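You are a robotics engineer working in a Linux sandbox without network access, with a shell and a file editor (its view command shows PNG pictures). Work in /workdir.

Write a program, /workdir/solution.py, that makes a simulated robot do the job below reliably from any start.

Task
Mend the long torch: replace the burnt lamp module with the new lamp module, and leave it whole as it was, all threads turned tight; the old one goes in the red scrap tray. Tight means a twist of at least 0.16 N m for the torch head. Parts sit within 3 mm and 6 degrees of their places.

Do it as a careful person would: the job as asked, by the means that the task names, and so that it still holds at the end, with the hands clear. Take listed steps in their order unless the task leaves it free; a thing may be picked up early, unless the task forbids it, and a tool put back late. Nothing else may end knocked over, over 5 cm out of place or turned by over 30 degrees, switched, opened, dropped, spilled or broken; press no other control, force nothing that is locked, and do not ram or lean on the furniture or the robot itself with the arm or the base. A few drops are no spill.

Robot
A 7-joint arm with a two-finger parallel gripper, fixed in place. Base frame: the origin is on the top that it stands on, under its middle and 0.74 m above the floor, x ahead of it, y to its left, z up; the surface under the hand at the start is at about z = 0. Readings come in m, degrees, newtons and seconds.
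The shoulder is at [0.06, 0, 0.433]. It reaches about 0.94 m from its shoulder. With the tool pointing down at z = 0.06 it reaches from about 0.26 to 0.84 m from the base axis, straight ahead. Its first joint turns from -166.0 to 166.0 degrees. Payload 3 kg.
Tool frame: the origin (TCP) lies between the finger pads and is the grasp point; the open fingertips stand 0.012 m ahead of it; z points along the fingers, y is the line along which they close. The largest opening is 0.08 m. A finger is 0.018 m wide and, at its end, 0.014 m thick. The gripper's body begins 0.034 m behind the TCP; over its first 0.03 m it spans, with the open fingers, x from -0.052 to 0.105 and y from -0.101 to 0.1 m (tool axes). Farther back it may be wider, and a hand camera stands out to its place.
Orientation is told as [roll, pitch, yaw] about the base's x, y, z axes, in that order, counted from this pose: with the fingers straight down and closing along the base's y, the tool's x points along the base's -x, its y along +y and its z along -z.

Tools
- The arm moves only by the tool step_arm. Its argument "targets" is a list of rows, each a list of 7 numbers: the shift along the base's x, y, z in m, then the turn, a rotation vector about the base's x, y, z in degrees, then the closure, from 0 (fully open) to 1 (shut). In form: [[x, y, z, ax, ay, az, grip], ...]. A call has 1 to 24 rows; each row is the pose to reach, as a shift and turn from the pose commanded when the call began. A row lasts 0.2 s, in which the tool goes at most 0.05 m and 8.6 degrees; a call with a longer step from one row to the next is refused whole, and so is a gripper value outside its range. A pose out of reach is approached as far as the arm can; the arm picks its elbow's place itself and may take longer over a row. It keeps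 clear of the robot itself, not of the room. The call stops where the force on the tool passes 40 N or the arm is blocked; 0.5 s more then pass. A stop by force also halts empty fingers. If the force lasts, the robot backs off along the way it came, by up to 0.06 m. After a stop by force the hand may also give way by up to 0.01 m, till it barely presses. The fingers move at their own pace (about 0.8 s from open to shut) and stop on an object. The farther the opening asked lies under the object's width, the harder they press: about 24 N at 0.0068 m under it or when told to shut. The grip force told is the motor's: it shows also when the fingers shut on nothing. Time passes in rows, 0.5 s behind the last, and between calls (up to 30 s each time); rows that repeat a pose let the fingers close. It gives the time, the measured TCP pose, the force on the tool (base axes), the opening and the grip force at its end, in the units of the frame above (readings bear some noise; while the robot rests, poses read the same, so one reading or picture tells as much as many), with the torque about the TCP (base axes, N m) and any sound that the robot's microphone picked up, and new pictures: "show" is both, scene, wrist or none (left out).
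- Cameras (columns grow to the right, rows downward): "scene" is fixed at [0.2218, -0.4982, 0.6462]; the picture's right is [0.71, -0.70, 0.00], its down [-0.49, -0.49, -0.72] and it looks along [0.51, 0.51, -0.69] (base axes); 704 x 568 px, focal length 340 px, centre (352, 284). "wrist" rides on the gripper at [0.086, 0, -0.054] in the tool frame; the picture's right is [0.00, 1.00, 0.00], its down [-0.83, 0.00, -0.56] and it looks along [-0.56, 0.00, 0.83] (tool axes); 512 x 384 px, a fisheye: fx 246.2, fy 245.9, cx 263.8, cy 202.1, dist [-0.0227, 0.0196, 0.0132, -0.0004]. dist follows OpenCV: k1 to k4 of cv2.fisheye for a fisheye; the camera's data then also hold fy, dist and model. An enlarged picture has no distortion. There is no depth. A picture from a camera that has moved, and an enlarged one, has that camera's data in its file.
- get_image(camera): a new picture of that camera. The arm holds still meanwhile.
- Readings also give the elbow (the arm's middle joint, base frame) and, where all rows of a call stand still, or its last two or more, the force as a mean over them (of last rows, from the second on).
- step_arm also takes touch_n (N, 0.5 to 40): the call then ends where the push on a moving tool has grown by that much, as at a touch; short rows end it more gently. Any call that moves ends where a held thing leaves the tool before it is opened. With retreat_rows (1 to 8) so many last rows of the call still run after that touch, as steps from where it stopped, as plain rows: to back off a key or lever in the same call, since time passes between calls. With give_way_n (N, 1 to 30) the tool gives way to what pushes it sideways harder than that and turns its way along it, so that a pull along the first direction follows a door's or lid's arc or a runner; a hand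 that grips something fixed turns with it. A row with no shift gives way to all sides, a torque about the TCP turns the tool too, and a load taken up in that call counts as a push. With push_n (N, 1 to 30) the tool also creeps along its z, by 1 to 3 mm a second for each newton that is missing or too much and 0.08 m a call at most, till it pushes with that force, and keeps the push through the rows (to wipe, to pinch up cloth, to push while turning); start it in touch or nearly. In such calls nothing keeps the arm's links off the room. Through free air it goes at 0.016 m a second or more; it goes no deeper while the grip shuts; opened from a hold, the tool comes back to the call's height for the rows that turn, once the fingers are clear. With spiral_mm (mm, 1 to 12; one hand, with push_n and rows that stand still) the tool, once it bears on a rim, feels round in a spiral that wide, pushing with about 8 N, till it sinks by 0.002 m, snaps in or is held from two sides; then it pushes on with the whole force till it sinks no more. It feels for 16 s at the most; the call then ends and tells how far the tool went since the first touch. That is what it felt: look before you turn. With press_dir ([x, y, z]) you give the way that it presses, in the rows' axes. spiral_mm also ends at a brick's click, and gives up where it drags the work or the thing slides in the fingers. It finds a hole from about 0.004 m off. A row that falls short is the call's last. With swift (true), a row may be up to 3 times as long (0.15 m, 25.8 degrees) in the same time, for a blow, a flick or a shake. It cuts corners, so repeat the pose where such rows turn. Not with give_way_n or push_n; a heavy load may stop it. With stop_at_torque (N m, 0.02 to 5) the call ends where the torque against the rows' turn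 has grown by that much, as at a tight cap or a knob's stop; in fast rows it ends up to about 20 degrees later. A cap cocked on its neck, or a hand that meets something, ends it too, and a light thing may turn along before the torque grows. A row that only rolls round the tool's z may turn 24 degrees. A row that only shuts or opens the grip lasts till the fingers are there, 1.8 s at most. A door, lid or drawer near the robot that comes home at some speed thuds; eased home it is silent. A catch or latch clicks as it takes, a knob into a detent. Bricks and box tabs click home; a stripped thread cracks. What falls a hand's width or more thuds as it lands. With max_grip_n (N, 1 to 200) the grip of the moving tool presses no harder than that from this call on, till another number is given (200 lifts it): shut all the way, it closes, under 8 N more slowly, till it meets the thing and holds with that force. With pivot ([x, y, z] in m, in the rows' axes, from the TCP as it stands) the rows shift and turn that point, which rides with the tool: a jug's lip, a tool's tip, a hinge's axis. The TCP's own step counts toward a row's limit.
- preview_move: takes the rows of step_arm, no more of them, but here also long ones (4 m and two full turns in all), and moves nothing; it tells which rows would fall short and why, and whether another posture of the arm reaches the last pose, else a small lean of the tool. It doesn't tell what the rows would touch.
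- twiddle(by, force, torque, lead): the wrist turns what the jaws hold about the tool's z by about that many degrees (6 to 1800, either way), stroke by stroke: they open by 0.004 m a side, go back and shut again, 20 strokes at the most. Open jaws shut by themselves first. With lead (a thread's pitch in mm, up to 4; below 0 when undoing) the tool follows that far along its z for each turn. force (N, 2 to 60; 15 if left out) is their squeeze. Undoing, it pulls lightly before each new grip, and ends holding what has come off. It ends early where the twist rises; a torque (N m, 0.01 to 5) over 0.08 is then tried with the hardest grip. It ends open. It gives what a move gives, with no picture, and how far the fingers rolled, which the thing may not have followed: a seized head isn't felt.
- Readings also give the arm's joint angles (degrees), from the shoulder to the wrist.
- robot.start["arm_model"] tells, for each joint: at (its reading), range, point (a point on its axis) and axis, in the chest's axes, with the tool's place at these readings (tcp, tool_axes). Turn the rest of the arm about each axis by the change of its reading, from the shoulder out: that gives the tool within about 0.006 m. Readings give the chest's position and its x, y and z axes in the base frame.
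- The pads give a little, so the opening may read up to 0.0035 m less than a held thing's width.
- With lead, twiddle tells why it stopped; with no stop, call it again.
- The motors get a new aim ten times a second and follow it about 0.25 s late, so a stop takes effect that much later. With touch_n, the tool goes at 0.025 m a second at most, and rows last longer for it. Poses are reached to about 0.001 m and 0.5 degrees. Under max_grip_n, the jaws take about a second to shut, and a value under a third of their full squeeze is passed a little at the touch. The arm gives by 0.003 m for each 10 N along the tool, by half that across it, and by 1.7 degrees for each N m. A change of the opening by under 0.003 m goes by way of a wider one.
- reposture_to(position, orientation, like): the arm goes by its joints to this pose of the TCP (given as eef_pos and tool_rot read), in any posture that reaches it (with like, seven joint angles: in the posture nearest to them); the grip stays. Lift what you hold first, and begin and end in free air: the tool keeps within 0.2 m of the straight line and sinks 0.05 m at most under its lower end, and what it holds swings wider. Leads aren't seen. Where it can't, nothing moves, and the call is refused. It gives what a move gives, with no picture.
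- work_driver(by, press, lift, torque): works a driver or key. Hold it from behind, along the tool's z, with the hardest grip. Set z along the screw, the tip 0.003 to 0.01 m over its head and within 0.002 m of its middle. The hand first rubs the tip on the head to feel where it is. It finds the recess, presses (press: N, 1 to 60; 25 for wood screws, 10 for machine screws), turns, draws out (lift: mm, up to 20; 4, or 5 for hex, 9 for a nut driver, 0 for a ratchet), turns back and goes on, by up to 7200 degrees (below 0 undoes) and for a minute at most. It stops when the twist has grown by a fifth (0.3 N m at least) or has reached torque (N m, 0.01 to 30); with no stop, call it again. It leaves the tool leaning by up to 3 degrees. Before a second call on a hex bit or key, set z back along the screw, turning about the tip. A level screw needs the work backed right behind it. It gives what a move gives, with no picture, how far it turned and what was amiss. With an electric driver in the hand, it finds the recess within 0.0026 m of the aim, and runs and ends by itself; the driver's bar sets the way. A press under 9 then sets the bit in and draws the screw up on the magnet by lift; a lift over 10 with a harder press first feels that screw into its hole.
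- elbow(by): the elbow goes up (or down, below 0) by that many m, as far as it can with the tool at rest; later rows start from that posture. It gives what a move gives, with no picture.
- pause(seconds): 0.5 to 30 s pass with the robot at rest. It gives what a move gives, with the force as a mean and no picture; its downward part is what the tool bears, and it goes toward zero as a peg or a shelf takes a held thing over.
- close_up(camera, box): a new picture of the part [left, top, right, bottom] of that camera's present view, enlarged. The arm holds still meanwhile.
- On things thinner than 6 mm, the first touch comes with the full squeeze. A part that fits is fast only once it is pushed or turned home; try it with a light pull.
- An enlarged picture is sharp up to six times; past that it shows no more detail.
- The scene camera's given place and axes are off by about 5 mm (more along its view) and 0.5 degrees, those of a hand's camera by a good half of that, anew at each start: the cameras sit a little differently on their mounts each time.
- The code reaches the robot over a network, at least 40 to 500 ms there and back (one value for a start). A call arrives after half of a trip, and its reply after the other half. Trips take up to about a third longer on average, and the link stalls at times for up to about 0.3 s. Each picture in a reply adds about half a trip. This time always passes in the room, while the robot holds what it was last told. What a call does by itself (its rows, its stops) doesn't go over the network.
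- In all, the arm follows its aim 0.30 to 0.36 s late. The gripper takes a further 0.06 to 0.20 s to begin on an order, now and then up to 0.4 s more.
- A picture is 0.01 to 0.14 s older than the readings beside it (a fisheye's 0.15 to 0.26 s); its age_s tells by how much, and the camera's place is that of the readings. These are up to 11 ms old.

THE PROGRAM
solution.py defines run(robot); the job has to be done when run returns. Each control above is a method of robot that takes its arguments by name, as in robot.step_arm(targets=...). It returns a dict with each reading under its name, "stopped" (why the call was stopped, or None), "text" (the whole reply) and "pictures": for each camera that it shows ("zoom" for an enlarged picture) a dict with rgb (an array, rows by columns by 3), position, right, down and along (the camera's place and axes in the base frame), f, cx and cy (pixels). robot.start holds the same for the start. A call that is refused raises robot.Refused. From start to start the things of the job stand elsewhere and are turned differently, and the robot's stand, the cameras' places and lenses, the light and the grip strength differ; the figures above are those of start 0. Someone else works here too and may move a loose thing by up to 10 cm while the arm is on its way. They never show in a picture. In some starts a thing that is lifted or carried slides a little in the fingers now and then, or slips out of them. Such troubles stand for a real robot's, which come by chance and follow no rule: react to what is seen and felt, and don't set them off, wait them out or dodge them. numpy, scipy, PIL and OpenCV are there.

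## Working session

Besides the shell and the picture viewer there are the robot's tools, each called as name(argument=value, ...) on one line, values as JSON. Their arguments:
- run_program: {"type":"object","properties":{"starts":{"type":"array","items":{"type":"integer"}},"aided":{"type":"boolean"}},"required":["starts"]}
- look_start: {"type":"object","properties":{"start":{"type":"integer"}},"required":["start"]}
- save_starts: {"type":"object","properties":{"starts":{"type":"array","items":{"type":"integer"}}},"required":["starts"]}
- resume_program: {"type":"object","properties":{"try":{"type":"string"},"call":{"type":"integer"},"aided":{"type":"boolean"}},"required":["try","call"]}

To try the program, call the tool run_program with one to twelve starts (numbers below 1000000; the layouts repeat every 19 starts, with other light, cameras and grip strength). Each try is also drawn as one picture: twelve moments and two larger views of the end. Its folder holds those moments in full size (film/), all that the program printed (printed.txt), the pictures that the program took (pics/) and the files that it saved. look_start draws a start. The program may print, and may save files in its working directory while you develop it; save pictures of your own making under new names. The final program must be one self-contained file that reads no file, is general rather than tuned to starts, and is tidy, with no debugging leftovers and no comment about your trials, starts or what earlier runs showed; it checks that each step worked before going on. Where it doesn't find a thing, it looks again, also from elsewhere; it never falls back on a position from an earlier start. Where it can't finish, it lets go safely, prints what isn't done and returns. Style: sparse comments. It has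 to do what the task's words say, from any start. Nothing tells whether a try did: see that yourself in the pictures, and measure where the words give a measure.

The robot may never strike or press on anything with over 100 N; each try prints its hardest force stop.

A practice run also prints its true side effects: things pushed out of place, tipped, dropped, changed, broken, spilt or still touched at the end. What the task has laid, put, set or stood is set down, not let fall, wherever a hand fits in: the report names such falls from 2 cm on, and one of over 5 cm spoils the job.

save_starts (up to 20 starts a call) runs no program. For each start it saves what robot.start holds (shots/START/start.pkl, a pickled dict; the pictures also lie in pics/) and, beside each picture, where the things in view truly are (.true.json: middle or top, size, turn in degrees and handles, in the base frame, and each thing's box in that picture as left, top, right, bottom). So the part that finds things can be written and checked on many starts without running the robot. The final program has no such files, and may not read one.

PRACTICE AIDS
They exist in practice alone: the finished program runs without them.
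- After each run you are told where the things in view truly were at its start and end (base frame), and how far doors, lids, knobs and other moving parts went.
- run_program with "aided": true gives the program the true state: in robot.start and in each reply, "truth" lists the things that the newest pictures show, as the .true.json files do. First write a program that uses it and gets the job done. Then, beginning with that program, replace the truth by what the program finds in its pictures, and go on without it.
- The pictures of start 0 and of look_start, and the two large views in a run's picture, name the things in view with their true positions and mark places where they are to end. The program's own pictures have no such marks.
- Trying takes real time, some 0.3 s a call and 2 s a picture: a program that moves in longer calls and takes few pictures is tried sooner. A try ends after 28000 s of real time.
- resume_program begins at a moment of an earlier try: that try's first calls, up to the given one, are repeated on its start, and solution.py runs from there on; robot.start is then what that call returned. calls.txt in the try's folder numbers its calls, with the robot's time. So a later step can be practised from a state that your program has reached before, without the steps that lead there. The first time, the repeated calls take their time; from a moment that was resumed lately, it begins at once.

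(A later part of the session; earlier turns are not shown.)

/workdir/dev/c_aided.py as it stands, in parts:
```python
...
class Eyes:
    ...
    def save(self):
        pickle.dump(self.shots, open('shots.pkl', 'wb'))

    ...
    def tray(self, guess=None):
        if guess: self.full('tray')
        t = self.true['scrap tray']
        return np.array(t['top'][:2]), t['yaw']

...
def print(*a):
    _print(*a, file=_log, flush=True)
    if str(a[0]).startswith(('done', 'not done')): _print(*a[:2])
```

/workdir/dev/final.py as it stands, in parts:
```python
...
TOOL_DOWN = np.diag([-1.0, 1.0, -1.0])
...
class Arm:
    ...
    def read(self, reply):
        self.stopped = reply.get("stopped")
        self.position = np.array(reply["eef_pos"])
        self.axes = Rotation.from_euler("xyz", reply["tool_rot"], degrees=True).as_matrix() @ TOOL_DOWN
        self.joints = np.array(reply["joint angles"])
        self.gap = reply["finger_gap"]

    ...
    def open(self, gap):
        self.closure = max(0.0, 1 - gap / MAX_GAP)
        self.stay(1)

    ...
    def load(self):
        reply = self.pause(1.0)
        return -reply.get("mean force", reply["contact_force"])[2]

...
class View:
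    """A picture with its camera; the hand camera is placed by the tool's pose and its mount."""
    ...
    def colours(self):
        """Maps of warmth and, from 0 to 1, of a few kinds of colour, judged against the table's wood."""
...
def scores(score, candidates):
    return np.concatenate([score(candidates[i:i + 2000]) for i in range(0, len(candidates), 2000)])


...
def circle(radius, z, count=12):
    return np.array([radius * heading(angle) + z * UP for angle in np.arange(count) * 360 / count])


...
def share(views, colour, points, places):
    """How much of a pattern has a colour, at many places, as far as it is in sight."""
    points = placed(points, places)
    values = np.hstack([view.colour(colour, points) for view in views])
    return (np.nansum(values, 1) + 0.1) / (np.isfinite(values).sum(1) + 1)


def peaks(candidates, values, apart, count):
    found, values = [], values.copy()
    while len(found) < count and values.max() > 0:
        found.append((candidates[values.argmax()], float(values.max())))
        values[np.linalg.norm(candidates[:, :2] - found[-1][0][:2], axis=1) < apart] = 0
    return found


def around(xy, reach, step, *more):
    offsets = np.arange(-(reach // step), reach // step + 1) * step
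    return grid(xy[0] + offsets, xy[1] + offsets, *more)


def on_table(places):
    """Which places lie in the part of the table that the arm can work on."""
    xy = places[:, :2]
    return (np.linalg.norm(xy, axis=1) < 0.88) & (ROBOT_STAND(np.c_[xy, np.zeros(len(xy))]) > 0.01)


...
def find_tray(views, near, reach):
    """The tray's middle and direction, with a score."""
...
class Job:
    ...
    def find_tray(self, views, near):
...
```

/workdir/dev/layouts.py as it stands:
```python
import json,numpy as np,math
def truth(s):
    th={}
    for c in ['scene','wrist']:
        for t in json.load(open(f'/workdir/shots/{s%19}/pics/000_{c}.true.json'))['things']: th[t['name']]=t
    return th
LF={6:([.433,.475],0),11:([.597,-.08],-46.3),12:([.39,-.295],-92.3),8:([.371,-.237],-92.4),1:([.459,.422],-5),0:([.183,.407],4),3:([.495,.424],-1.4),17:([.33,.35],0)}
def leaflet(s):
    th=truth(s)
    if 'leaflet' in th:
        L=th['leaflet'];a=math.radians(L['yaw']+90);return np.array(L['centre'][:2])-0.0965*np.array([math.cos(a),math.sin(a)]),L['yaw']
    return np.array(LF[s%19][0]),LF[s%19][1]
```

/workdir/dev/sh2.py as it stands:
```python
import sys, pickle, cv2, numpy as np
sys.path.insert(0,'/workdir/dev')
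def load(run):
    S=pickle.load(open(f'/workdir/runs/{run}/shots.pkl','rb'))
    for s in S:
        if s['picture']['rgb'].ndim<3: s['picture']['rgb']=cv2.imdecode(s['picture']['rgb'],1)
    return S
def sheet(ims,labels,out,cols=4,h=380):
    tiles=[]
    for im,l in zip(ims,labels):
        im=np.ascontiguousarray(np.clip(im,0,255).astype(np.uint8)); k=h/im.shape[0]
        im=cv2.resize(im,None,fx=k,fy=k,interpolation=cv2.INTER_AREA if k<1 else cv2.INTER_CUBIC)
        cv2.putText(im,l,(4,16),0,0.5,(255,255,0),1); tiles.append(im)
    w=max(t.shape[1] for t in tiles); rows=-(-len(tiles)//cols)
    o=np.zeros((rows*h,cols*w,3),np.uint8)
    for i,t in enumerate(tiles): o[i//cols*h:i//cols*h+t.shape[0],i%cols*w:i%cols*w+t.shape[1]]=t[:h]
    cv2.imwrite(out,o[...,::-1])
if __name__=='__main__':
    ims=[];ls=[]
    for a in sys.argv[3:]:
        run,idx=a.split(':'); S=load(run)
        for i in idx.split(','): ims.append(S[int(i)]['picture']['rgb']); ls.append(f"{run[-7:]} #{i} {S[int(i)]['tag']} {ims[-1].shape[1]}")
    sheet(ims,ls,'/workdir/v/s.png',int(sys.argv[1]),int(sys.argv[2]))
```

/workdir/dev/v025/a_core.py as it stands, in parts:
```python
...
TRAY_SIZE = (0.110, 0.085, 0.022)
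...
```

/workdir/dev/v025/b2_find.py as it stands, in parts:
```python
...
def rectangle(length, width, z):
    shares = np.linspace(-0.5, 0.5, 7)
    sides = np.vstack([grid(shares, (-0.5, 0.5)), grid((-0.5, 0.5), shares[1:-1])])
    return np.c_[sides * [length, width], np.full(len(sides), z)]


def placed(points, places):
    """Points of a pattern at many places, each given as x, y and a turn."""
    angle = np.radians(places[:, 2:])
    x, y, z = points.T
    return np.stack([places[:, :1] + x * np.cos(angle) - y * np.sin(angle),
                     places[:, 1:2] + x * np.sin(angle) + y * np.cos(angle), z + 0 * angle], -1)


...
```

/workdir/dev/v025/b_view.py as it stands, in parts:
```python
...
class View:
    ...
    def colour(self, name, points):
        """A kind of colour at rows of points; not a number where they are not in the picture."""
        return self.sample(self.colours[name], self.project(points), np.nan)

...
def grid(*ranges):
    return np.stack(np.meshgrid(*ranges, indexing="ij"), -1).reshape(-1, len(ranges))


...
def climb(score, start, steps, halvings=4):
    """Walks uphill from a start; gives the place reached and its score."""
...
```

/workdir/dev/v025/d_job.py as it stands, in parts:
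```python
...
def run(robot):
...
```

run_program(starts=[3002,3003,3004,3005,3006,3007,3008,3009,3010,3011,3012,3013])

```text
start 3002: the program ran to its end; ended at 465 s after 244 calls; force stops 0; side effects: none; picture: runs/025_start3002/film.png
truly, at the start (base frame, m): lamp module middle [0.461, 0.285, 0.012], turned 2.0 degrees; reflector middle [0.284, 0.32, 0.146], turned 0.0 degrees; torch head middle [0.284, 0.32, 0.14], turned 0.0 degrees; burnt lamp module middle [0.284, 0.32, 0.128], turned 0.0 degrees; scrap tray top [0.478, 0.396, 0.004], turned 51.0 degrees; leaflet middle [0.16, 0.483, 0.133], turned 6.0 degrees; long torch body middle [0.284, 0.32, 0.066], turned 0.0 degrees; yellow collar bit middle [-0.164, 0.425, 0.033], turned 0.0 degrees; purple collar bit middle [-0.19, 0.425, 0.033], turned 0.0 degrees; ten millimetre socket middle [-0.175, 0.355, 0.014], turned 0.0 degrees; red collar bit middle [-0.216, 0.425, 0.033], turned 0.0 degrees
truly, at the end (base frame, m): lamp module middle [0.284, 0.32, 0.128], turned 32.0 degrees; reflector middle [0.285, 0.32, 0.146], turned 13.0 degrees; torch head middle [0.284, 0.32, 0.14], turned 54.0 degrees; burnt lamp module middle [0.477, 0.392, 0.016], turned 27.0 degrees; scrap tray top [0.478, 0.396, 0.004], turned 51.0 degrees; long torch body middle [0.284, 0.32, 0.066], turned -4.0 degrees; leaflet middle [0.16, 0.483, 0.133], turned 6.0 degrees; red scrap tray middle [0.478, 0.396, 0.011], turned 51.0 degrees
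The torch is mended.

start 3003: the program ran to its end; ended at 607 s after 265 calls; force stops 0; side effects: none; picture: runs/025_start3003/film.png
truly, at the start (base frame, m): lamp module middle [0.669, 0.269, 0.012], turned -159.0 degrees; reflector middle [0.384, 0.27, 0.146], turned 0.0 degrees; torch head middle [0.384, 0.27, 0.14], turned 0.0 degrees; burnt lamp module middle [0.384, 0.27, 0.128], turned 0.0 degrees; scrap tray top [0.544, 0.282, 0.004], turned 116.0 degrees; long torch body middle [0.384, 0.27, 0.066], turned 0.0 degrees; leaflet middle [0.45, 0.505, 0.133], turned -5.0 degrees; red scrap tray middle [0.544, 0.282, 0.011], turned 116.0 degrees
truly, at the end (base frame, m): lamp module middle [0.384, 0.27, 0.128], turned -128.0 degrees; reflector middle [0.384, 0.27, 0.146], turned -143.0 degrees; torch head middle [0.384, 0.27, 0.14], turned -14.0 degrees; burnt lamp module middle [0.544, 0.282, 0.016], turned -12.0 degrees; scrap tray top [0.544, 0.282, 0.004], turned 116.0 degrees; long torch body middle [0.384, 0.27, 0.066], turned -4.0 degrees; leaflet middle [0.45, 0.505, 0.133], turned -5.0 degrees; red scrap tray middle [0.544, 0.282, 0.011], turned 116.0 degrees
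The torch is mended.

start 3004: the program ran to its end; ended at 616 s after 309 calls; force stops 0; side effects: none; picture: runs/025_start3004/film.png
truly, at the start (base frame, m): lamp module middle [0.415, 0.313, 0.012], turned 168.0 degrees; reflector middle [0.284, 0.22, 0.146], turned 0.0 degrees; torch head middle [0.284, 0.22, 0.14], turned 0.0 degrees; scrap tray top [0.51, 0.281, 0.004], turned -7.0 degrees; leaflet middle [0.272, 0.462, 0.133], turned -3.0 degrees; long torch body middle [0.284, 0.22, 0.066], turned 0.0 degrees
truly, at the end (base frame, m): lamp module middle [0.284, 0.22, 0.128], turned -170.0 degrees; reflector middle [0.284, 0.22, 0.146], turned 11.0 degrees; torch head middle [0.284, 0.22, 0.14], turned -28.0 degrees; burnt lamp module middle [0.507, 0.28, 0.016], turned -9.0 degrees; scrap tray top [0.51, 0.281, 0.004], turned -7.0 degrees; long torch body middle [0.284, 0.22, 0.066], turned -3.0 degrees; leaflet middle [0.272, 0.462, 0.133], turned -3.0 degrees; red scrap tray middle [0.51, 0.281, 0.011], turned -7.0 degrees
The torch is mended.

start 3005: the program ran to its end; ended at 466 s after 262 calls; force stops 0; side effects: none; picture: runs/025_start3005/film.png
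truly, at the start (base frame, m): lamp module middle [0.651, 0.362, 0.012], turned -55.0 degrees; reflector middle [0.384, 0.32, 0.146], turned 0.0 degrees; torch head middle [0.384, 0.32, 0.14], turned 0.0 degrees; burnt lamp module middle [0.384, 0.32, 0.128], turned 0.0 degrees; scrap tray top [0.398, 0.214, 0.004], turned -145.0 degrees; long torch body middle [0.384, 0.32, 0.066], turned 0.0 degrees; red scrap tray middle [0.398, 0.214, 0.011], turned -145.0 degrees
truly, at the end (base frame, m): lamp module middle [0.384, 0.32, 0.128], turned -39.0 degrees; reflector middle [0.384, 0.319, 0.146], turned 86.0 degrees; torch head middle [0.384, 0.32, 0.14], turned -13.0 degrees; burnt lamp module middle [0.399, 0.215, 0.016], turned 21.0 degrees; scrap tray top [0.398, 0.214, 0.004], turned -145.0 degrees; long torch body middle [0.384, 0.32, 0.066], turned -4.0 degrees; leaflet middle [0.5, 0.514, 0.133], turned -1.0 degrees; red scrap tray middle [0.398, 0.214, 0.011], turned -145.0 degrees
The torch is mended.

start 3006: the program ran to its end; ended at 487 s after 280 calls; force stops 0; side effects: none; picture: runs/025_start3006/film.png
truly, at the start (base frame, m): lamp module middle [0.546, -0.133, 0.012], turned -171.0 degrees; reflector middle [0.356, -0.045, 0.146], turned -45.0 degrees; torch head middle [0.356, -0.045, 0.14], turned -45.0 degrees; scrap tray top [0.359, -0.21, 0.004], turned 63.0 degrees; red scrap tray middle [0.359, -0.21, 0.011], turned 63.0 degrees; long torch body middle [0.356, -0.045, 0.066], turned -45.0 degrees
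truly, at the end (base frame, m): lamp module middle [0.356, -0.045, 0.128], turned -171.0 degrees; reflector middle [0.356, -0.045, 0.146], turned -28.0 degrees; torch head middle [0.356, -0.045, 0.14], turned -66.0 degrees; burnt lamp module middle [0.36, -0.209, 0.016], turned -68.0 degrees; scrap tray top [0.359, -0.21, 0.004], turned 63.0 degrees; long torch body middle [0.356, -0.045, 0.066], turned -49.0 degrees; leaflet middle [0.445, 0.139, 0.133], turned -40.0 degrees; red scrap tray middle [0.359, -0.21, 0.011], turned 63.0 degrees
The torch is mended.

start 3007: the program ran to its end; ended at 445 s after 241 calls; force stops 0; side effects: none; picture: runs/025_start3007/film.png
truly, at the start (base frame, m): lamp module middle [0.106, 0.335, 0.012], turned 78.0 degrees; reflector middle [0.045, 0.427, 0.146], turned 45.0 degrees; torch head middle [0.045, 0.427, 0.14], turned 45.0 degrees; burnt lamp module middle [0.045, 0.427, 0.128], turned 45.0 degrees; scrap tray top [0.194, 0.513, 0.004], turned -68.0 degrees
truly, at the end (base frame, m): lamp module middle [0.045, 0.427, 0.128], turned -49.0 degrees; reflector middle [0.045, 0.427, 0.146], turned 54.0 degrees; torch head middle [0.045, 0.427, 0.14], turned -129.0 degrees; burnt lamp module middle [0.193, 0.512, 0.016], turned -23.0 degrees; scrap tray top [0.194, 0.513, 0.004], turned -68.0 degrees; long torch body middle [0.045, 0.427, 0.066], turned 41.0 degrees; leaflet middle [-0.069, 0.664, 0.133], turned 42.0 degrees; red scrap tray middle [0.194, 0.513, 0.011], turned -68.0 degrees
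The torch is mended.

start 3008: the program ran to its end; ended at 543 s after 283 calls; force stops 0; side effects: none; picture: runs/025_start3008/film.png
truly, at the start (base frame, m): lamp module middle [0.446, 0.248, 0.012], turned -48.0 degrees; reflector middle [0.434, 0.32, 0.146], turned 0.0 degrees; torch head middle [0.434, 0.32, 0.14], turned 0.0 degrees; burnt lamp module middle [0.434, 0.32, 0.128], turned 0.0 degrees; scrap tray top [0.712, 0.351, 0.004], turned 23.0 degrees; long torch body middle [0.434, 0.32, 0.066], turned 0.0 degrees; leaflet middle [0.428, 0.565, 0.133], turned -1.0 degrees
truly, at the end (base frame, m): lamp module middle [0.435, 0.32, 0.128], turned -28.0 degrees; reflector middle [0.435, 0.32, 0.146], turned 15.0 degrees; torch head middle [0.434, 0.32, 0.14], turned 53.0 degrees; burnt lamp module middle [0.709, 0.35, 0.016], turned 16.0 degrees; scrap tray top [0.712, 0.351, 0.004], turned 23.0 degrees; long torch body middle [0.434, 0.32, 0.066], turned -1.0 degrees; leaflet middle [0.428, 0.565, 0.133], turned -1.0 degrees; red scrap tray middle [0.712, 0.351, 0.011], turned 23.0 degrees
The torch is mended.

start 3009: the program ran to its end; ended at 736 s after 334 calls; force stops 0; side effects: none; picture: runs/025_start3009/film.png
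truly, at the start (base frame, m): lamp module middle [0.615, -0.15, 0.012], turned 52.0 degrees; reflector middle [0.498, -0.045, 0.146], turned -45.0 degrees; torch head middle [0.498, -0.045, 0.14], turned -45.0 degrees; burnt lamp module middle [0.498, -0.045, 0.128], turned -45.0 degrees; scrap tray top [0.488, -0.234, 0.004], turned -37.0 degrees; red scrap tray middle [0.488, -0.234, 0.011], turned -37.0 degrees
truly, at the end (base frame, m): lamp module middle [0.498, -0.045, 0.128], turned 71.0 degrees; reflector middle [0.497, -0.045, 0.146], turned 40.0 degrees; torch head middle [0.498, -0.045, 0.14], turned -98.0 degrees; burnt lamp module middle [0.488, -0.233, 0.016], turned -44.0 degrees; scrap tray top [0.488, -0.234, 0.004], turned -37.0 degrees; long torch body middle [0.498, -0.045, 0.066], turned -49.0 degrees; leaflet middle [0.681, 0.09, 0.133], turned -37.0 degrees; red scrap tray middle [0.488, -0.234, 0.011], turned -37.0 degrees
The torch is mended.

start 3010: the program ran to its end; ended at 615 s after 372 calls; force stops 0; side effects: none; picture: runs/025_start3010/film.png
truly, at the start (base frame, m): lamp module middle [0.074, -0.284, 0.012], turned -173.0 degrees; reflector middle [0.22, -0.284, 0.146], turned -90.0 degrees; torch head middle [0.22, -0.284, 0.14], turned -90.0 degrees; burnt lamp module middle [0.22, -0.284, 0.128], turned -90.0 degrees; scrap tray top [0.244, -0.411, 0.004], turned -111.0 degrees; leaflet middle [0.466, -0.243, 0.133], turned -93.0 degrees; long torch body middle [0.22, -0.284, 0.066], turned -90.0 degrees; red scrap tray middle [0.244, -0.411, 0.011], turned -111.0 degrees
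truly, at the end (base frame, m): lamp module middle [0.22, -0.284, 0.128], turned -147.0 degrees; reflector middle [0.22, -0.284, 0.146], turned -79.0 degrees; torch head middle [0.22, -0.284, 0.14], turned -102.0 degrees; burnt lamp module middle [0.245, -0.412, 0.016], turned -92.0 degrees; scrap tray top [0.244, -0.411, 0.004], turned -111.0 degrees; long torch body middle [0.22, -0.284, 0.066], turned -93.0 degrees; leaflet middle [0.466, -0.243, 0.133], turned -93.0 degrees; red scrap tray middle [0.244, -0.411, 0.011], turned -111.0 degrees
The torch is mended.

start 3011: the program ran to its end; ended at 684 s after 326 calls; force stops 0; side effects: none; picture: runs/025_start3011/film.png
truly, at the start (base frame, m): lamp module middle [0.456, 0.301, 0.012], turned 18.0 degrees; reflector middle [0.384, 0.22, 0.146], turned 0.0 degrees; torch head middle [0.384, 0.22, 0.14], turned 0.0 degrees; burnt lamp module middle [0.384, 0.22, 0.128], turned 0.0 degrees; scrap tray top [0.53, 0.142, 0.004], turned 147.0 degrees; leaflet middle [0.35, 0.461, 0.133], turned 1.0 degrees; yellow collar bit middle [-0.064, 0.325, 0.033], turned 0.0 degrees; long torch body middle [0.384, 0.22, 0.066], turned 0.0 degrees; purple collar bit middle [-0.09, 0.325, 0.033], turned 0.0 degrees; red collar bit middle [-0.116, 0.325, 0.033], turned 0.0 degrees; ten millimetre socket middle [-0.075, 0.255, 0.014], turned 0.0 degrees; pink collar bit middle [-0.142, 0.325, 0.033], turned 0.0 degrees
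truly, at the end (base frame, m): lamp module middle [0.384, 0.22, 0.128], turned 9.0 degrees; reflector middle [0.384, 0.22, 0.146], turned -19.0 degrees; torch head middle [0.384, 0.22, 0.14], turned 70.0 degrees; burnt lamp module middle [0.529, 0.142, 0.016], turned -23.0 degrees; scrap tray top [0.53, 0.142, 0.004], turned 147.0 degrees; long torch body middle [0.384, 0.22, 0.066], turned -4.0 degrees; leaflet middle [0.35, 0.461, 0.133], turned 1.0 degrees; red scrap tray middle [0.53, 0.142, 0.011], turned 147.0 degrees
The torch is mended.

start 3012: the program ran to its end; ended at 499 s after 254 calls; force stops 0; side effects: none; picture: runs/025_start3012/film.png
truly, at the start (base frame, m): lamp module middle [0.282, 0.387, 0.012], turned 12.0 degrees; reflector middle [0.234, 0.32, 0.146], turned 0.0 degrees; torch head middle [0.234, 0.32, 0.14], turned 0.0 degrees; burnt lamp module middle [0.234, 0.32, 0.128], turned 0.0 degrees; scrap tray top [0.466, 0.297, 0.004], turned -154.0 degrees; leaflet middle [0.276, 0.561, 0.133], turned -4.0 degrees; long torch body middle [0.234, 0.32, 0.066], turned 0.0 degrees
truly, at the end (base frame, m): lamp module middle [0.235, 0.32, 0.128], turned 6.0 degrees; reflector middle [0.235, 0.32, 0.146], turned 11.0 degrees; torch head middle [0.234, 0.32, 0.14], turned -15.0 degrees; burnt lamp module middle [0.463, 0.296, 0.016], turned -2.0 degrees; scrap tray top [0.466, 0.297, 0.004], turned -154.0 degrees; long torch body middle [0.234, 0.32, 0.066], turned -4.0 degrees; leaflet middle [0.276, 0.561, 0.133], turned -4.0 degrees; red scrap tray middle [0.466, 0.297, 0.011], turned -154.0 degrees
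The torch is mended.

start 3013: the program ran to its end; ended at 411 s after 240 calls; force stops 0; side effects: none; picture: runs/025_start3013/film.png
truly, at the start (base frame, m): lamp module middle [0.483, -0.089, 0.012], turned 177.0 degrees; reflector middle [0.427, -0.116, 0.146], turned -45.0 degrees; torch head middle [0.427, -0.116, 0.14], turned -45.0 degrees; burnt lamp module middle [0.427, -0.116, 0.128], turned -45.0 degrees; scrap tray top [0.544, -0.188, 0.004], turned -10.0 degrees; leaflet middle [0.65, 0.004, 0.133], turned -48.0 degrees; long torch body middle [0.427, -0.116, 0.066], turned -45.0 degrees
truly, at the end (base frame, m): lamp module middle [0.483, -0.089, 0.012], turned 177.0 degrees; reflector middle [0.481, -0.266, 0.014], turned -56.0 degrees; torch head middle [0.343, -0.187, 0.028], turned -87.0 degrees; burnt lamp module middle [0.372, 0.035, 0.012], turned -18.0 degrees; scrap tray top [0.544, -0.188, 0.004], turned -10.0 degrees; long torch body middle [0.427, -0.116, 0.066], turned -41.0 degrees; leaflet middle [0.65, 0.004, 0.133], turned -48.0 degrees; yellow collar bit middle [0.185, 0.275, 0.033], turned -45.0 degrees; red scrap tray middle [0.544, -0.188, 0.011], turned -10.0 degrees; purple collar bit middle [0.166, 0.293, 0.033], turned -45.0 degrees; ten millimetre socket middle [0.127, 0.233, 0.014], turned -45.0 degrees
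Stopped, because the burnt lamp module could not be set into the scrap tray. Not done: scrapping the burnt lamp module; putting the torch together with the new lamp module; tightening the torch head.
```

View /workdir/runs/025_start3013/film.png

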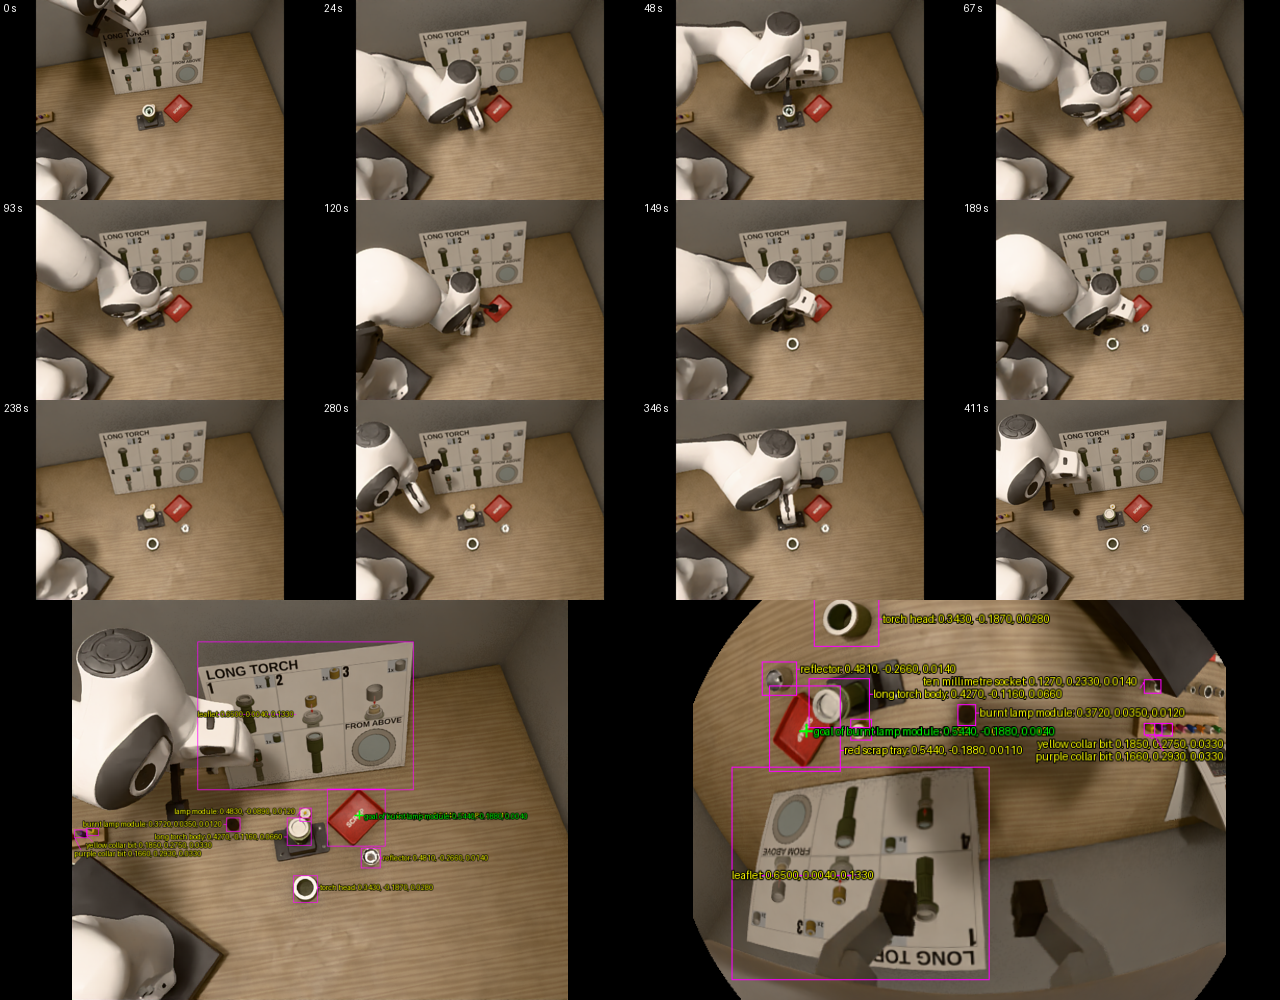

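```bash
cd /workdir; cat runs/025_start3013/printed.txt; sed -n 150,245p runs/025_start3013/calls.txt | tr '\n' ';' ; ls runs/025_start3013/pics | grep png | tr '\n' ' '; cat dev/sh4.py
```

```text
Stopped, because the burnt lamp module could not be set into the scrap tray. Not done: scrapping the burnt lamp module; putting the torch together with the new lamp module; tightening the torch head.
150 264.6 s step_arm;151 264.8 s get_image;152 268.3 s reposture_to;153 269.6 s step_arm;154 269.8 s get_image;155 274.4 s reposture_to;156 275.7 s step_arm;157 275.9 s get_image;158 279.7 s reposture_to;159 281.0 s step_arm;160 281.1 s get_image;161 284.7 s reposture_to;162 286.0 s step_arm;163 286.1 s get_image;164 289.7 s reposture_to;165 291.0 s step_arm;166 291.1 s get_image;167 293.3 s reposture_to;168 294.7 s step_arm;169 294.8 s get_image;170 298.3 s reposture_to;171 299.6 s step_arm;172 299.8 s get_image;173 303.3 s reposture_to;174 304.7 s step_arm;175 304.8 s get_image;176 309.2 s reposture_to;177 310.5 s step_arm;178 310.6 s close_up;179 314.1 s step_arm;180 315.4 s step_arm;181 316.8 s reposture_to;182 318.1 s step_arm;183 318.2 s get_image;184 322.0 s reposture_to;185 323.3 s step_arm;186 323.5 s get_image;187 327.0 s reposture_to;188 328.3 s step_arm;189 328.4 s get_image;190 332.0 s reposture_to;191 333.3 s step_arm;192 333.4 s get_image;193 335.6 s reposture_to;194 337.0 s step_arm;195 337.1 s get_image;196 340.7 s reposture_to;197 342.2 s step_arm;198 342.4 s get_image;199 345.9 s reposture_to;200 347.2 s step_arm;201 347.3 s get_image;202 351.8 s reposture_to;203 353.1 s step_arm;204 353.3 s close_up;205 356.6 s step_arm;206 357.9 s step_arm;207 359.3 s reposture_to;208 360.6 s step_arm;209 360.8 s get_image;210 364.4 s reposture_to;211 365.8 s step_arm;212 365.9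 s get_image;213 369.4 s reposture_to;214 370.8 s step_arm;215 370.9 s get_image;216 374.4 s reposture_to;217 375.8 s step_arm;218 375.9 s get_image;219 378.0 s reposture_to;220 379.4 s step_arm;221 379.5 s get_image;222 383.0 s reposture_to;223 384.4 s step_arm;224 384.5 s get_image;225 388.0 s reposture_to;226 389.3 s step_arm;227 389.5 s get_image;228 391.1 s step_arm;229 391.2 s close_up;230 395.4 s reposture_to;231 396.8 s step_arm;232 396.9 s get_image;233 397.2 s close_up;234 401.0 s step_arm;235 402.8 s step_arm;236 403.9 s step_arm;237 406.1 s step_arm;238 406.2 s close_up;239 408.0 s step_arm;240 410.5 s step_arm;000_scene.png 000_wrist.png 003_wrist.png 004_zoom.png 008_wrist.png 009_zoom.png 013_wrist.png 014_zoom.png 018_wrist.png 019_zoom.png 023_zoom.png 027_zoom.png 031_zoom.png 035_zoom.png 039_zoom.png 042_zoom.png 088_zoom.png 093_wrist.png 094_zoom.png 100_zoom.png 106_zoom.png 116_zoom.png 120_wrist.png 121_zoom.png 127_zoom.png 132_zoom.png 143_wrist.png 146_wrist.png 150_wrist.png 153_wrist.png 156_wrist.png 160_wrist.png 163_wrist.png 167_wrist.png 170_wrist.png 174_wrist.png 177_wrist.png 180_wrist.png 184_wrist.png 187_wrist.png 190_wrist.png 194_wrist.png 197_wrist.png 200_wrist.png 204_wrist.png 207_wrist.png 210_wrist.png 214_zoom.png 219_wrist.png 222_wrist.png 226_wrist.png 229_wrist.png 232_wrist.png 235_wrist.png 239_wrist.png 242_zoom.png 247_wrist.png 251_wrist.png 254_wrist.png 257_wrist.png 260_wrist.png 264_wrist.png 267_wrist.png 269_zoom.png 272_wrist.png 273_zoom.png 279_zoom.png import sys, glob, cv2, numpy as np
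sys.path.insert(0,'/workdir/dev')
from sh2 import sheet
cols,h=int(sys.argv[1]),int(sys.argv[2]); ims=[];ls=[]
for a in sys.argv[3:]:
    run,lo,hi=a.split(':')
    for f in sorted(glob.glob(f'/workdir/runs/{run}/pics/*.png')):
        n=int(f.split('/')[-1][:3])
        if int(lo)<=n<=int(hi): ims.append(cv2.resize(cv2.imread(f)[...,::-1],(h,h))); ls.append(f"{run.split('start')[1]}:{n}")
    while len(ims)%cols: ims.append(np.zeros((h,h,3),np.uint8)); ls.append('')
sheet(ims,ls,'/workdir/v/s.png',cols,h)
```

```bash
cd /workdir && python3 dev/sh4.py 4 380 025_start3013:143:184
```

```text
(no output)
```

View /workdir/v/s.png

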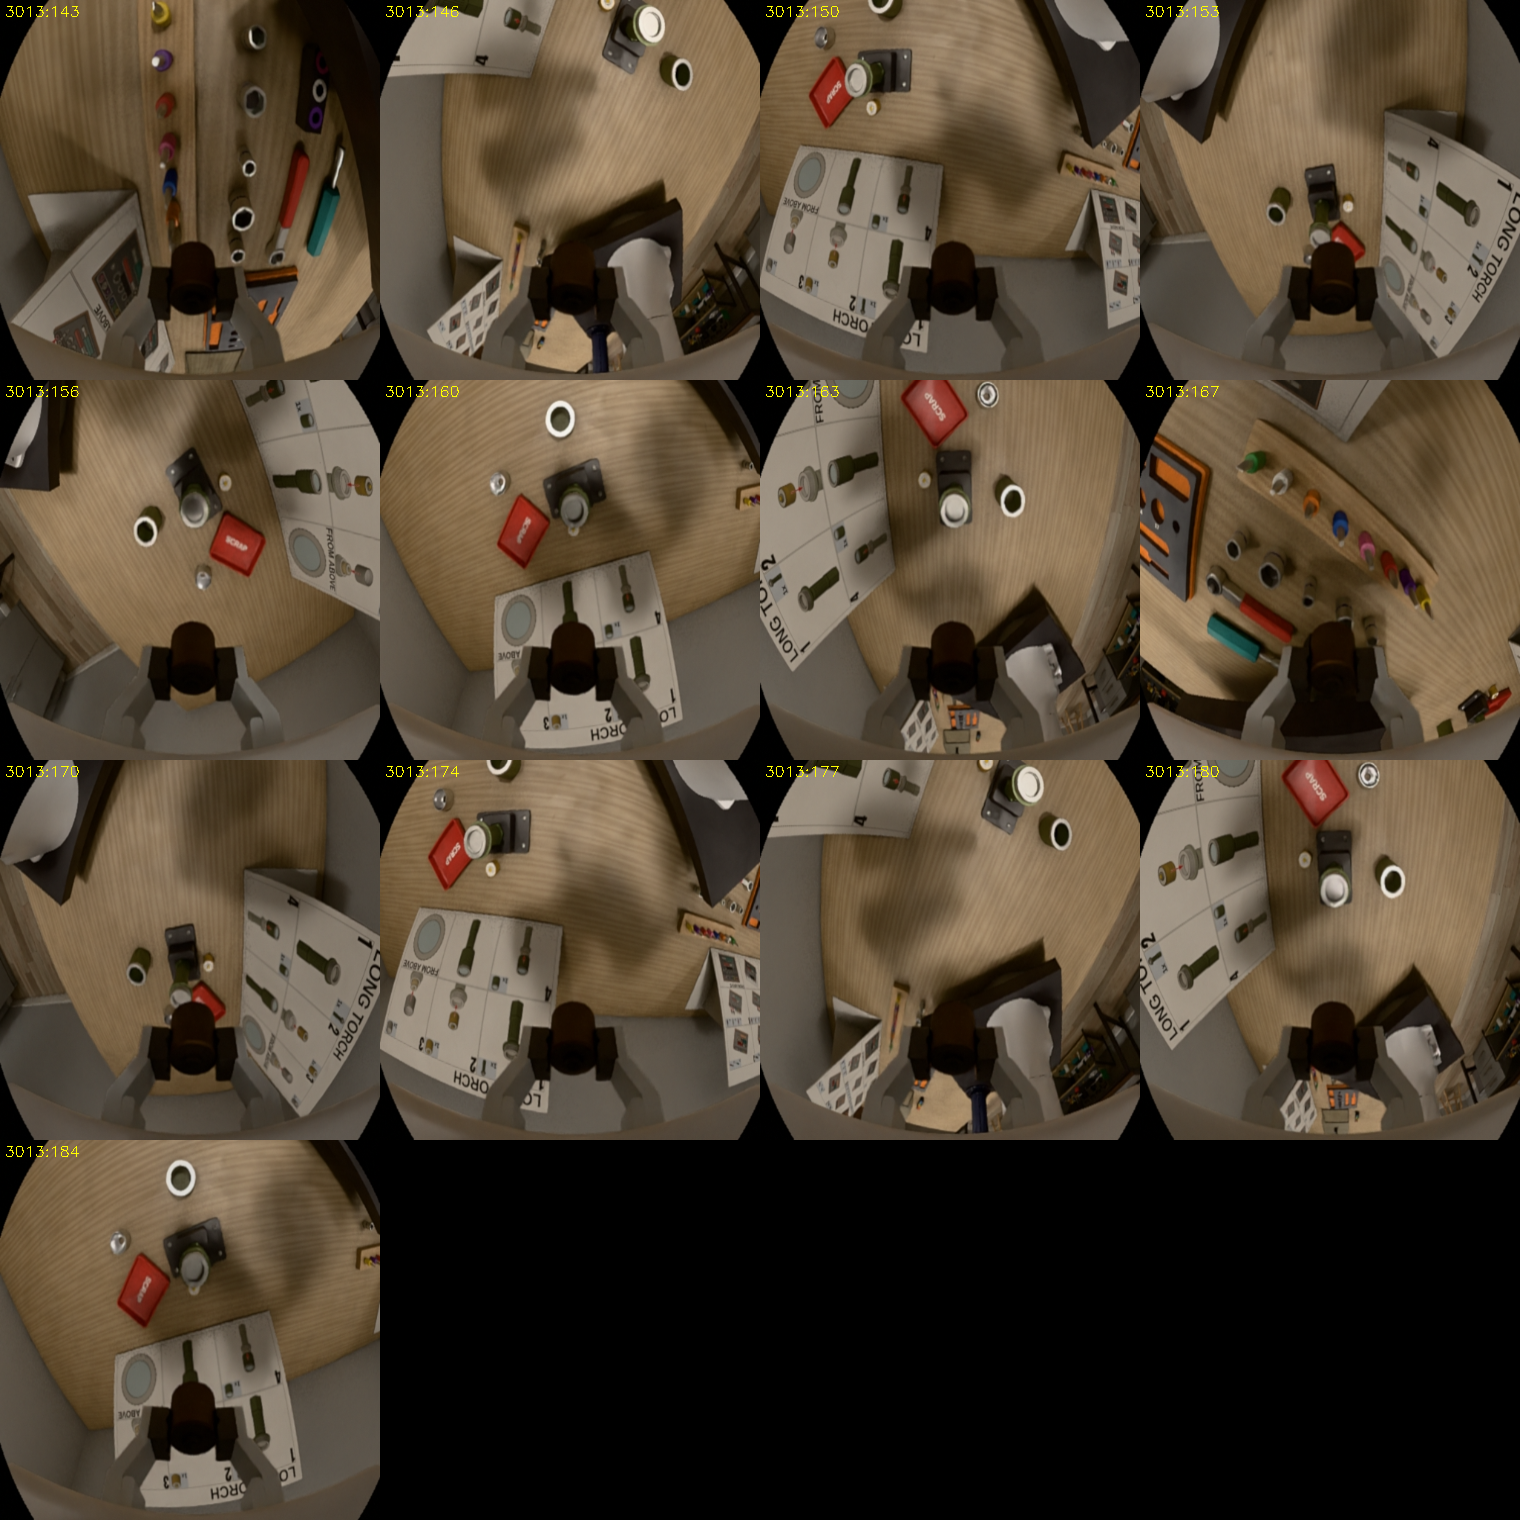

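```bash
cd /workdir && cat runs/025_start3013/pics/008_wrist.json; cat > dev/t_tray.py <<'E'
import sys,json,glob,pickle
exec(open('/workdir/dev/final.py').read())
from PIL import Image
START=pickle.load(open('/workdir/shots/0/start.pkl','rb'))
def pic(f):
    d=json.load(open(f[:-4]+'.json')); d['rgb']=np.array(Image.open(f).convert('RGB')); return d
_g=View(START['pictures']['wrist']); _p=np.array(START['eef_pos']); _a=Rotation.from_euler("xyz", START["tool_rot"], degrees=True).as_matrix() @ TOOL_DOWN
MOUNT=np.r_[(_g.origin-_p)@_a, Rotation.from_matrix(_a.T@_g.axes).as_rotvec()]
def view(f):
    d=pic(f); g=View(d); axes=g.axes@Rotation.from_rotvec(MOUNT[3:]).as_matrix().T
    return View(d,(g.origin-axes@MOUNT[:3],axes),MOUNT)
E
cat > /tmp/t.py <<'E'
exec(open('/workdir/dev/t_tray.py').read())
R='/workdir/runs/025_start3013/pics/'
torch=np.array([0.427,-0.116])
for ns in ([8,13,18],[146,150,153],[156,160,163]):
    vs=[view(R+f'{n:03d}_wrist.png') for n in ns]
    print(ns,find_tray(vs,torch,0.45))
    places = around(torch, 0.45, 0.012, [0])
    redness = scores(lambda p: share(vs, "red", circle(0.032, 0.022), p), places) * on_table(places)
    print(peaks(places,redness,0.08,5))
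vs=[view(R+f'{n:03d}_wrist.png') for n in (8,13,18,143,167)]
ims=[np.vstack([v.rgb.astype(np.uint8),np.repeat((np.nan_to_num(v.colours['red'],nan=0.3)*255).astype(np.uint8)[...,None],3,2)]) for v in vs]
Image.fromarray(np.hstack(ims)).resize((2000,600)).save('/workdir/v/s.png')
for v in vs: print(v.tool[0].round(3))
E
python3 /tmp/t.py
```

```text
{"position": [0.4075, -0.0321, 0.3847], "right": [0.9772, 0.2122, 0.0042], "down": [0.1735, -0.8104, 0.5595], "along": [0.1221, -0.546, -0.8288], "f": 246.2, "cx": 263.8, "cy": 202.1, "fy": 245.9, "dist": [-0.0227, 0.0196, 0.0132, -0.0004], "model": "fisheye", "age_s": 0.199}[8, 13, 18] ((array([0.091 , 0.3385]), np.float64(22.400000000000002)), 0.6613821883996328)
[(array([ 0.535, -0.188,  0.   ]), 0.9486486074086782), (array([0.127, 0.304, 0.   ]), 0.36666667461395264), (array([ 0.607, -0.224,  0.   ]), 0.3317685303864656), (array([ 0.607, -0.14 ,  0.   ]), 0.15341628564370646), (array([ 0.499, -0.116,  0.   ]), 0.12636698903264226)]
[146, 150, 153] ((array([ 0.544  , -0.19325]), np.float64(168.4)), 0.3160083770751953)
[(array([ 0.559, -0.188,  0.   ]), 0.7609806060791016), (array([ 0.487, -0.152,  0.   ]), 0.2595597957742625), (array([0.127, 0.304, 0.   ]), 0.14373435974121093), (array([ 0.487, -0.236,  0.   ]), 0.1347826045492421), (array([ 0.223, -0.56 ,  0.   ]), 0.10000000149011612)]
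[156, 160, 163] ((array([0.0985 , 0.32125]), np.float64(19.400000000000002)), 0.489192733168602)
[(array([ 0.535, -0.188,  0.   ]), 0.9484069411819046), (array([0.127, 0.304, 0.   ]), 0.36666667461395264), (array([ 0.607, -0.224,  0.   ]), 0.3171039863868996), (array([ 0.607, -0.14 ,  0.   ]), 0.15271622425801046), (array([ 0.463, -0.152,  0.   ]), 0.12035481994216507)]
[ 0.426 -0.117  0.33 ]
[ 0.427 -0.115  0.331]
[ 0.426 -0.115  0.33 ]
[0.093 0.338 0.116]
[0.099 0.32  0.115]
```

View /workdir/v/s.png

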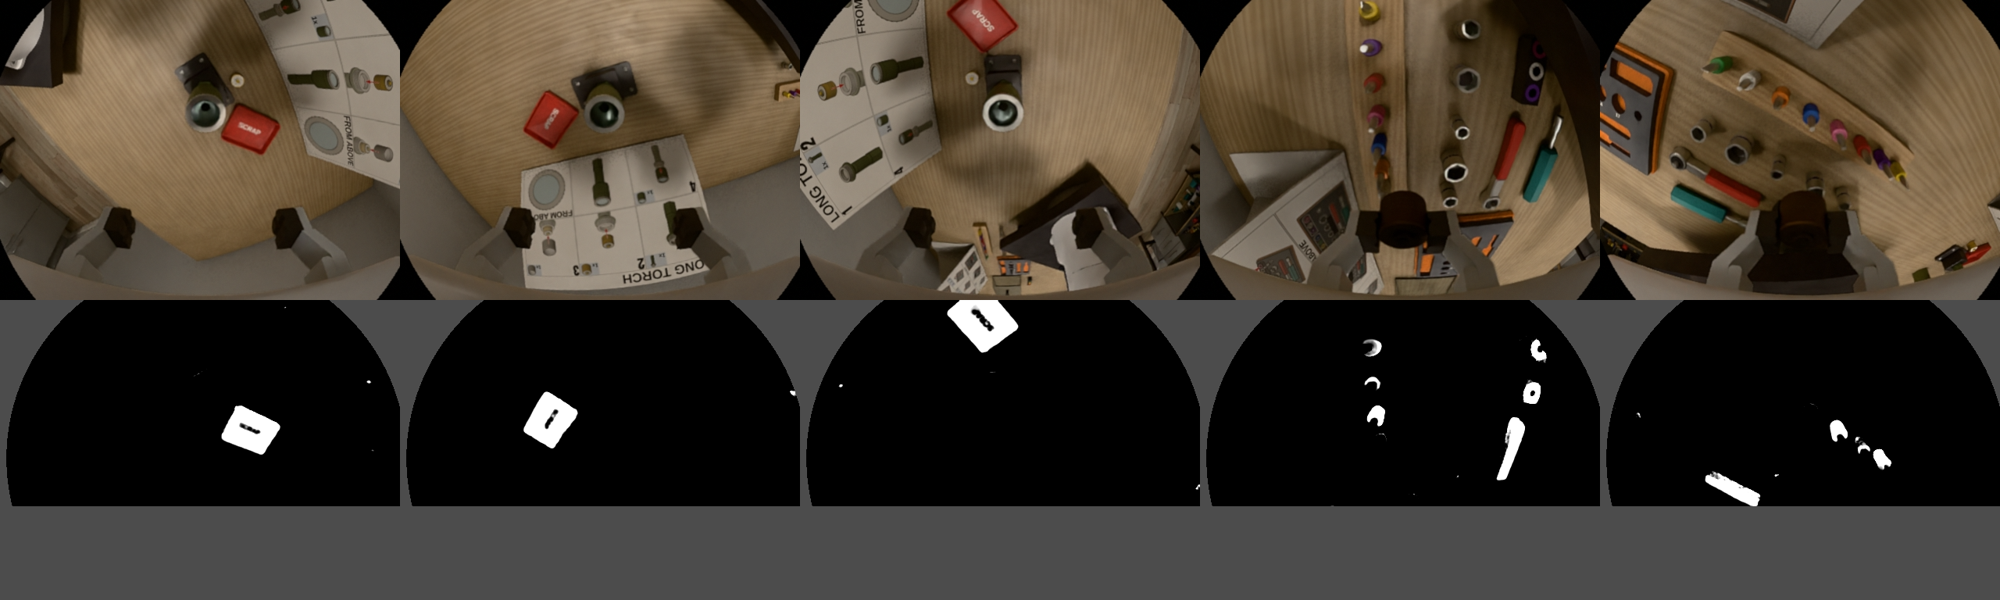

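```bash
cd /workdir && cat > /tmp/t.py <<'E'
exec(open('/workdir/dev/t_tray.py').read()); exec(open('/workdir/dev/layouts.py').read())
import multiprocessing as mp
cv2.setNumThreads(1)
def cands(views,near,reach=0.45):
    length, width, height = TRAY_SIZE
    def contrast(places, margin):
        inside, beyond = (np.vstack([rectangle(length + grown, width + grown, z) for z in (0.002, height)]) for grown in (-2 * margin, 2 * margin))
        return share(views, "red", inside, places) - share(views, "red", beyond, places)
    places = around(near, reach, 0.012, [0])
    redness = scores(lambda p: share(views, "red", circle(0.032, height), p), places) * on_table(places)
    for place, r in peaks(places, redness, 0.08, 3):
        turned = around(place, 0.031, 0.006, np.arange(0, 180, 10))
        place = turned[contrast(turned, 0.007).argmax()]
        for margin in (0.006, 0.003):
            place, value = climb(lambda p: contrast(p, margin), place, [margin, margin, 800 * margin], 2)
        floor=grid(np.linspace(-0.4,0.4,6)*length,np.linspace(-0.4,0.4,5)*width,[height/2])
        fill=np.nan_to_num([v.colour('red',placed(floor,place[None])) for v in views]).max(0).mean()
        yield place,value,fill,r
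def one(run):
    s=int(run.split('start')[1]); th=truth(s); T=np.array(th['torch head']['centre'][:2]); Y=np.array(th['scrap tray']['top'][:2])
    vs=[view(f) for f in sorted(glob.glob(run+'/pics/*_wrist.png'))[1:]]
    high=[v for v in vs if abs(v.tool[0][2]-0.33)<0.005]
    out=[]
    groups=[('survey',high[:3],T)]+[('look',high[i:i+3],Y) for i in range(3,min(len(high)-2,9),3)]+[('close',[v],Y) for v in vs if v.tool[0][2]<0.15 and np.linalg.norm(v.tool[0][:2]-Y)<0.04][:1]
    for kind,g,near in groups:
        if g: out+=[(run[-12:],kind,np.linalg.norm(p[:2]-Y),v,f,r) for p,v,f,r in cands(g,near)]
    return out
runs=[r for r in sorted(glob.glob('/workdir/runs/0*_start*')) if int(r.split('/')[-1][:3])>=14 and len(glob.glob(r+'/pics/*_wrist.png'))>5]
with mp.Pool(4) as p: R=sum(p.map(one,runs),[])
pickle.dump(R,open('/tmp/tray.pkl','wb'))
for kind in ('survey','look','close'):
    t=[r for r in R if r[1]==kind and r[2]<0.015]; f=[r for r in R if r[1]==kind and r[2]>=0.015]
    print(kind,len(t),'true value',np.percentile([r[3] for r in t],[0,5,50,100]).round(2),'fill',np.percentile([r[4] for r in t],[0,5,50,100]).round(2))
    print('  false',len(f),[(r[0],round(r[2],3),round(r[3],2),round(float(r[4]),2)) for r in sorted(f,key=lambda r:-r[3])[:8]])
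E
nproc; time python3 /tmp/t.py
```

```text
2
survey 146 true value [0.19 0.38 0.5  0.67] fill [0.83 0.92 0.96 1.  ]
  false 67 [('25_start3013', np.float64(0.695), 0.66, 0.0), ('18_start2002', np.float64(0.629), 0.49, 0.0), ('024_start140', np.float64(0.611), 0.48, 0.0), ('019_start125', np.float64(0.672), 0.44, 0.0), ('019_start121', np.float64(0.624), 0.43, 0.0), ('018_start118', np.float64(0.756), 0.4, 0.0), ('014_start106', np.float64(0.677), 0.39, 0.04), ('022_start140', np.float64(0.63), 0.38, 0.0)]
look 134 true value [0.29 0.37 0.5  0.72] fill [0.73 0.91 0.95 1.  ]
  false 94 [('022_start138', np.float64(0.017), 0.6, 1.0), ('019_start127', np.float64(0.017), 0.55, 0.88), ('019_start127', np.float64(0.017), 0.55, 0.88), ('019_start120', np.float64(0.015), 0.51, 0.93), ('020_start126', np.float64(0.027), 0.51, 0.95), ('020_start126', np.float64(0.027), 0.51, 0.95), ('020_start126', np.float64(0.027), 0.51, 0.95), ('022_start138', np.float64(0.017), 0.49, 0.91)]
close 76 true value [0.27 0.47 0.59 0.76] fill [0.78 0.89 0.94 1.  ]
  false 110 [('18_start2003', np.float64(0.155), 0.63, 0.0), ('021_start133', np.float64(0.018), 0.45, 0.83), ('014_start102', np.float64(0.017), 0.45, 0.83), ('018_start114', np.float64(0.032), 0.39, 0.85), ('18_start2001', np.float64(0.029), 0.38, 0.83), ('019_start125', np.float64(0.028), 0.38, 0.83), ('019_start125', np.float64(0.028), 0.38, 0.83), ('019_start127', np.float64(0.253), 0.38, 0.33)]
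real	1m40.994s
user	2m29.499s
sys	0m36.153s
```

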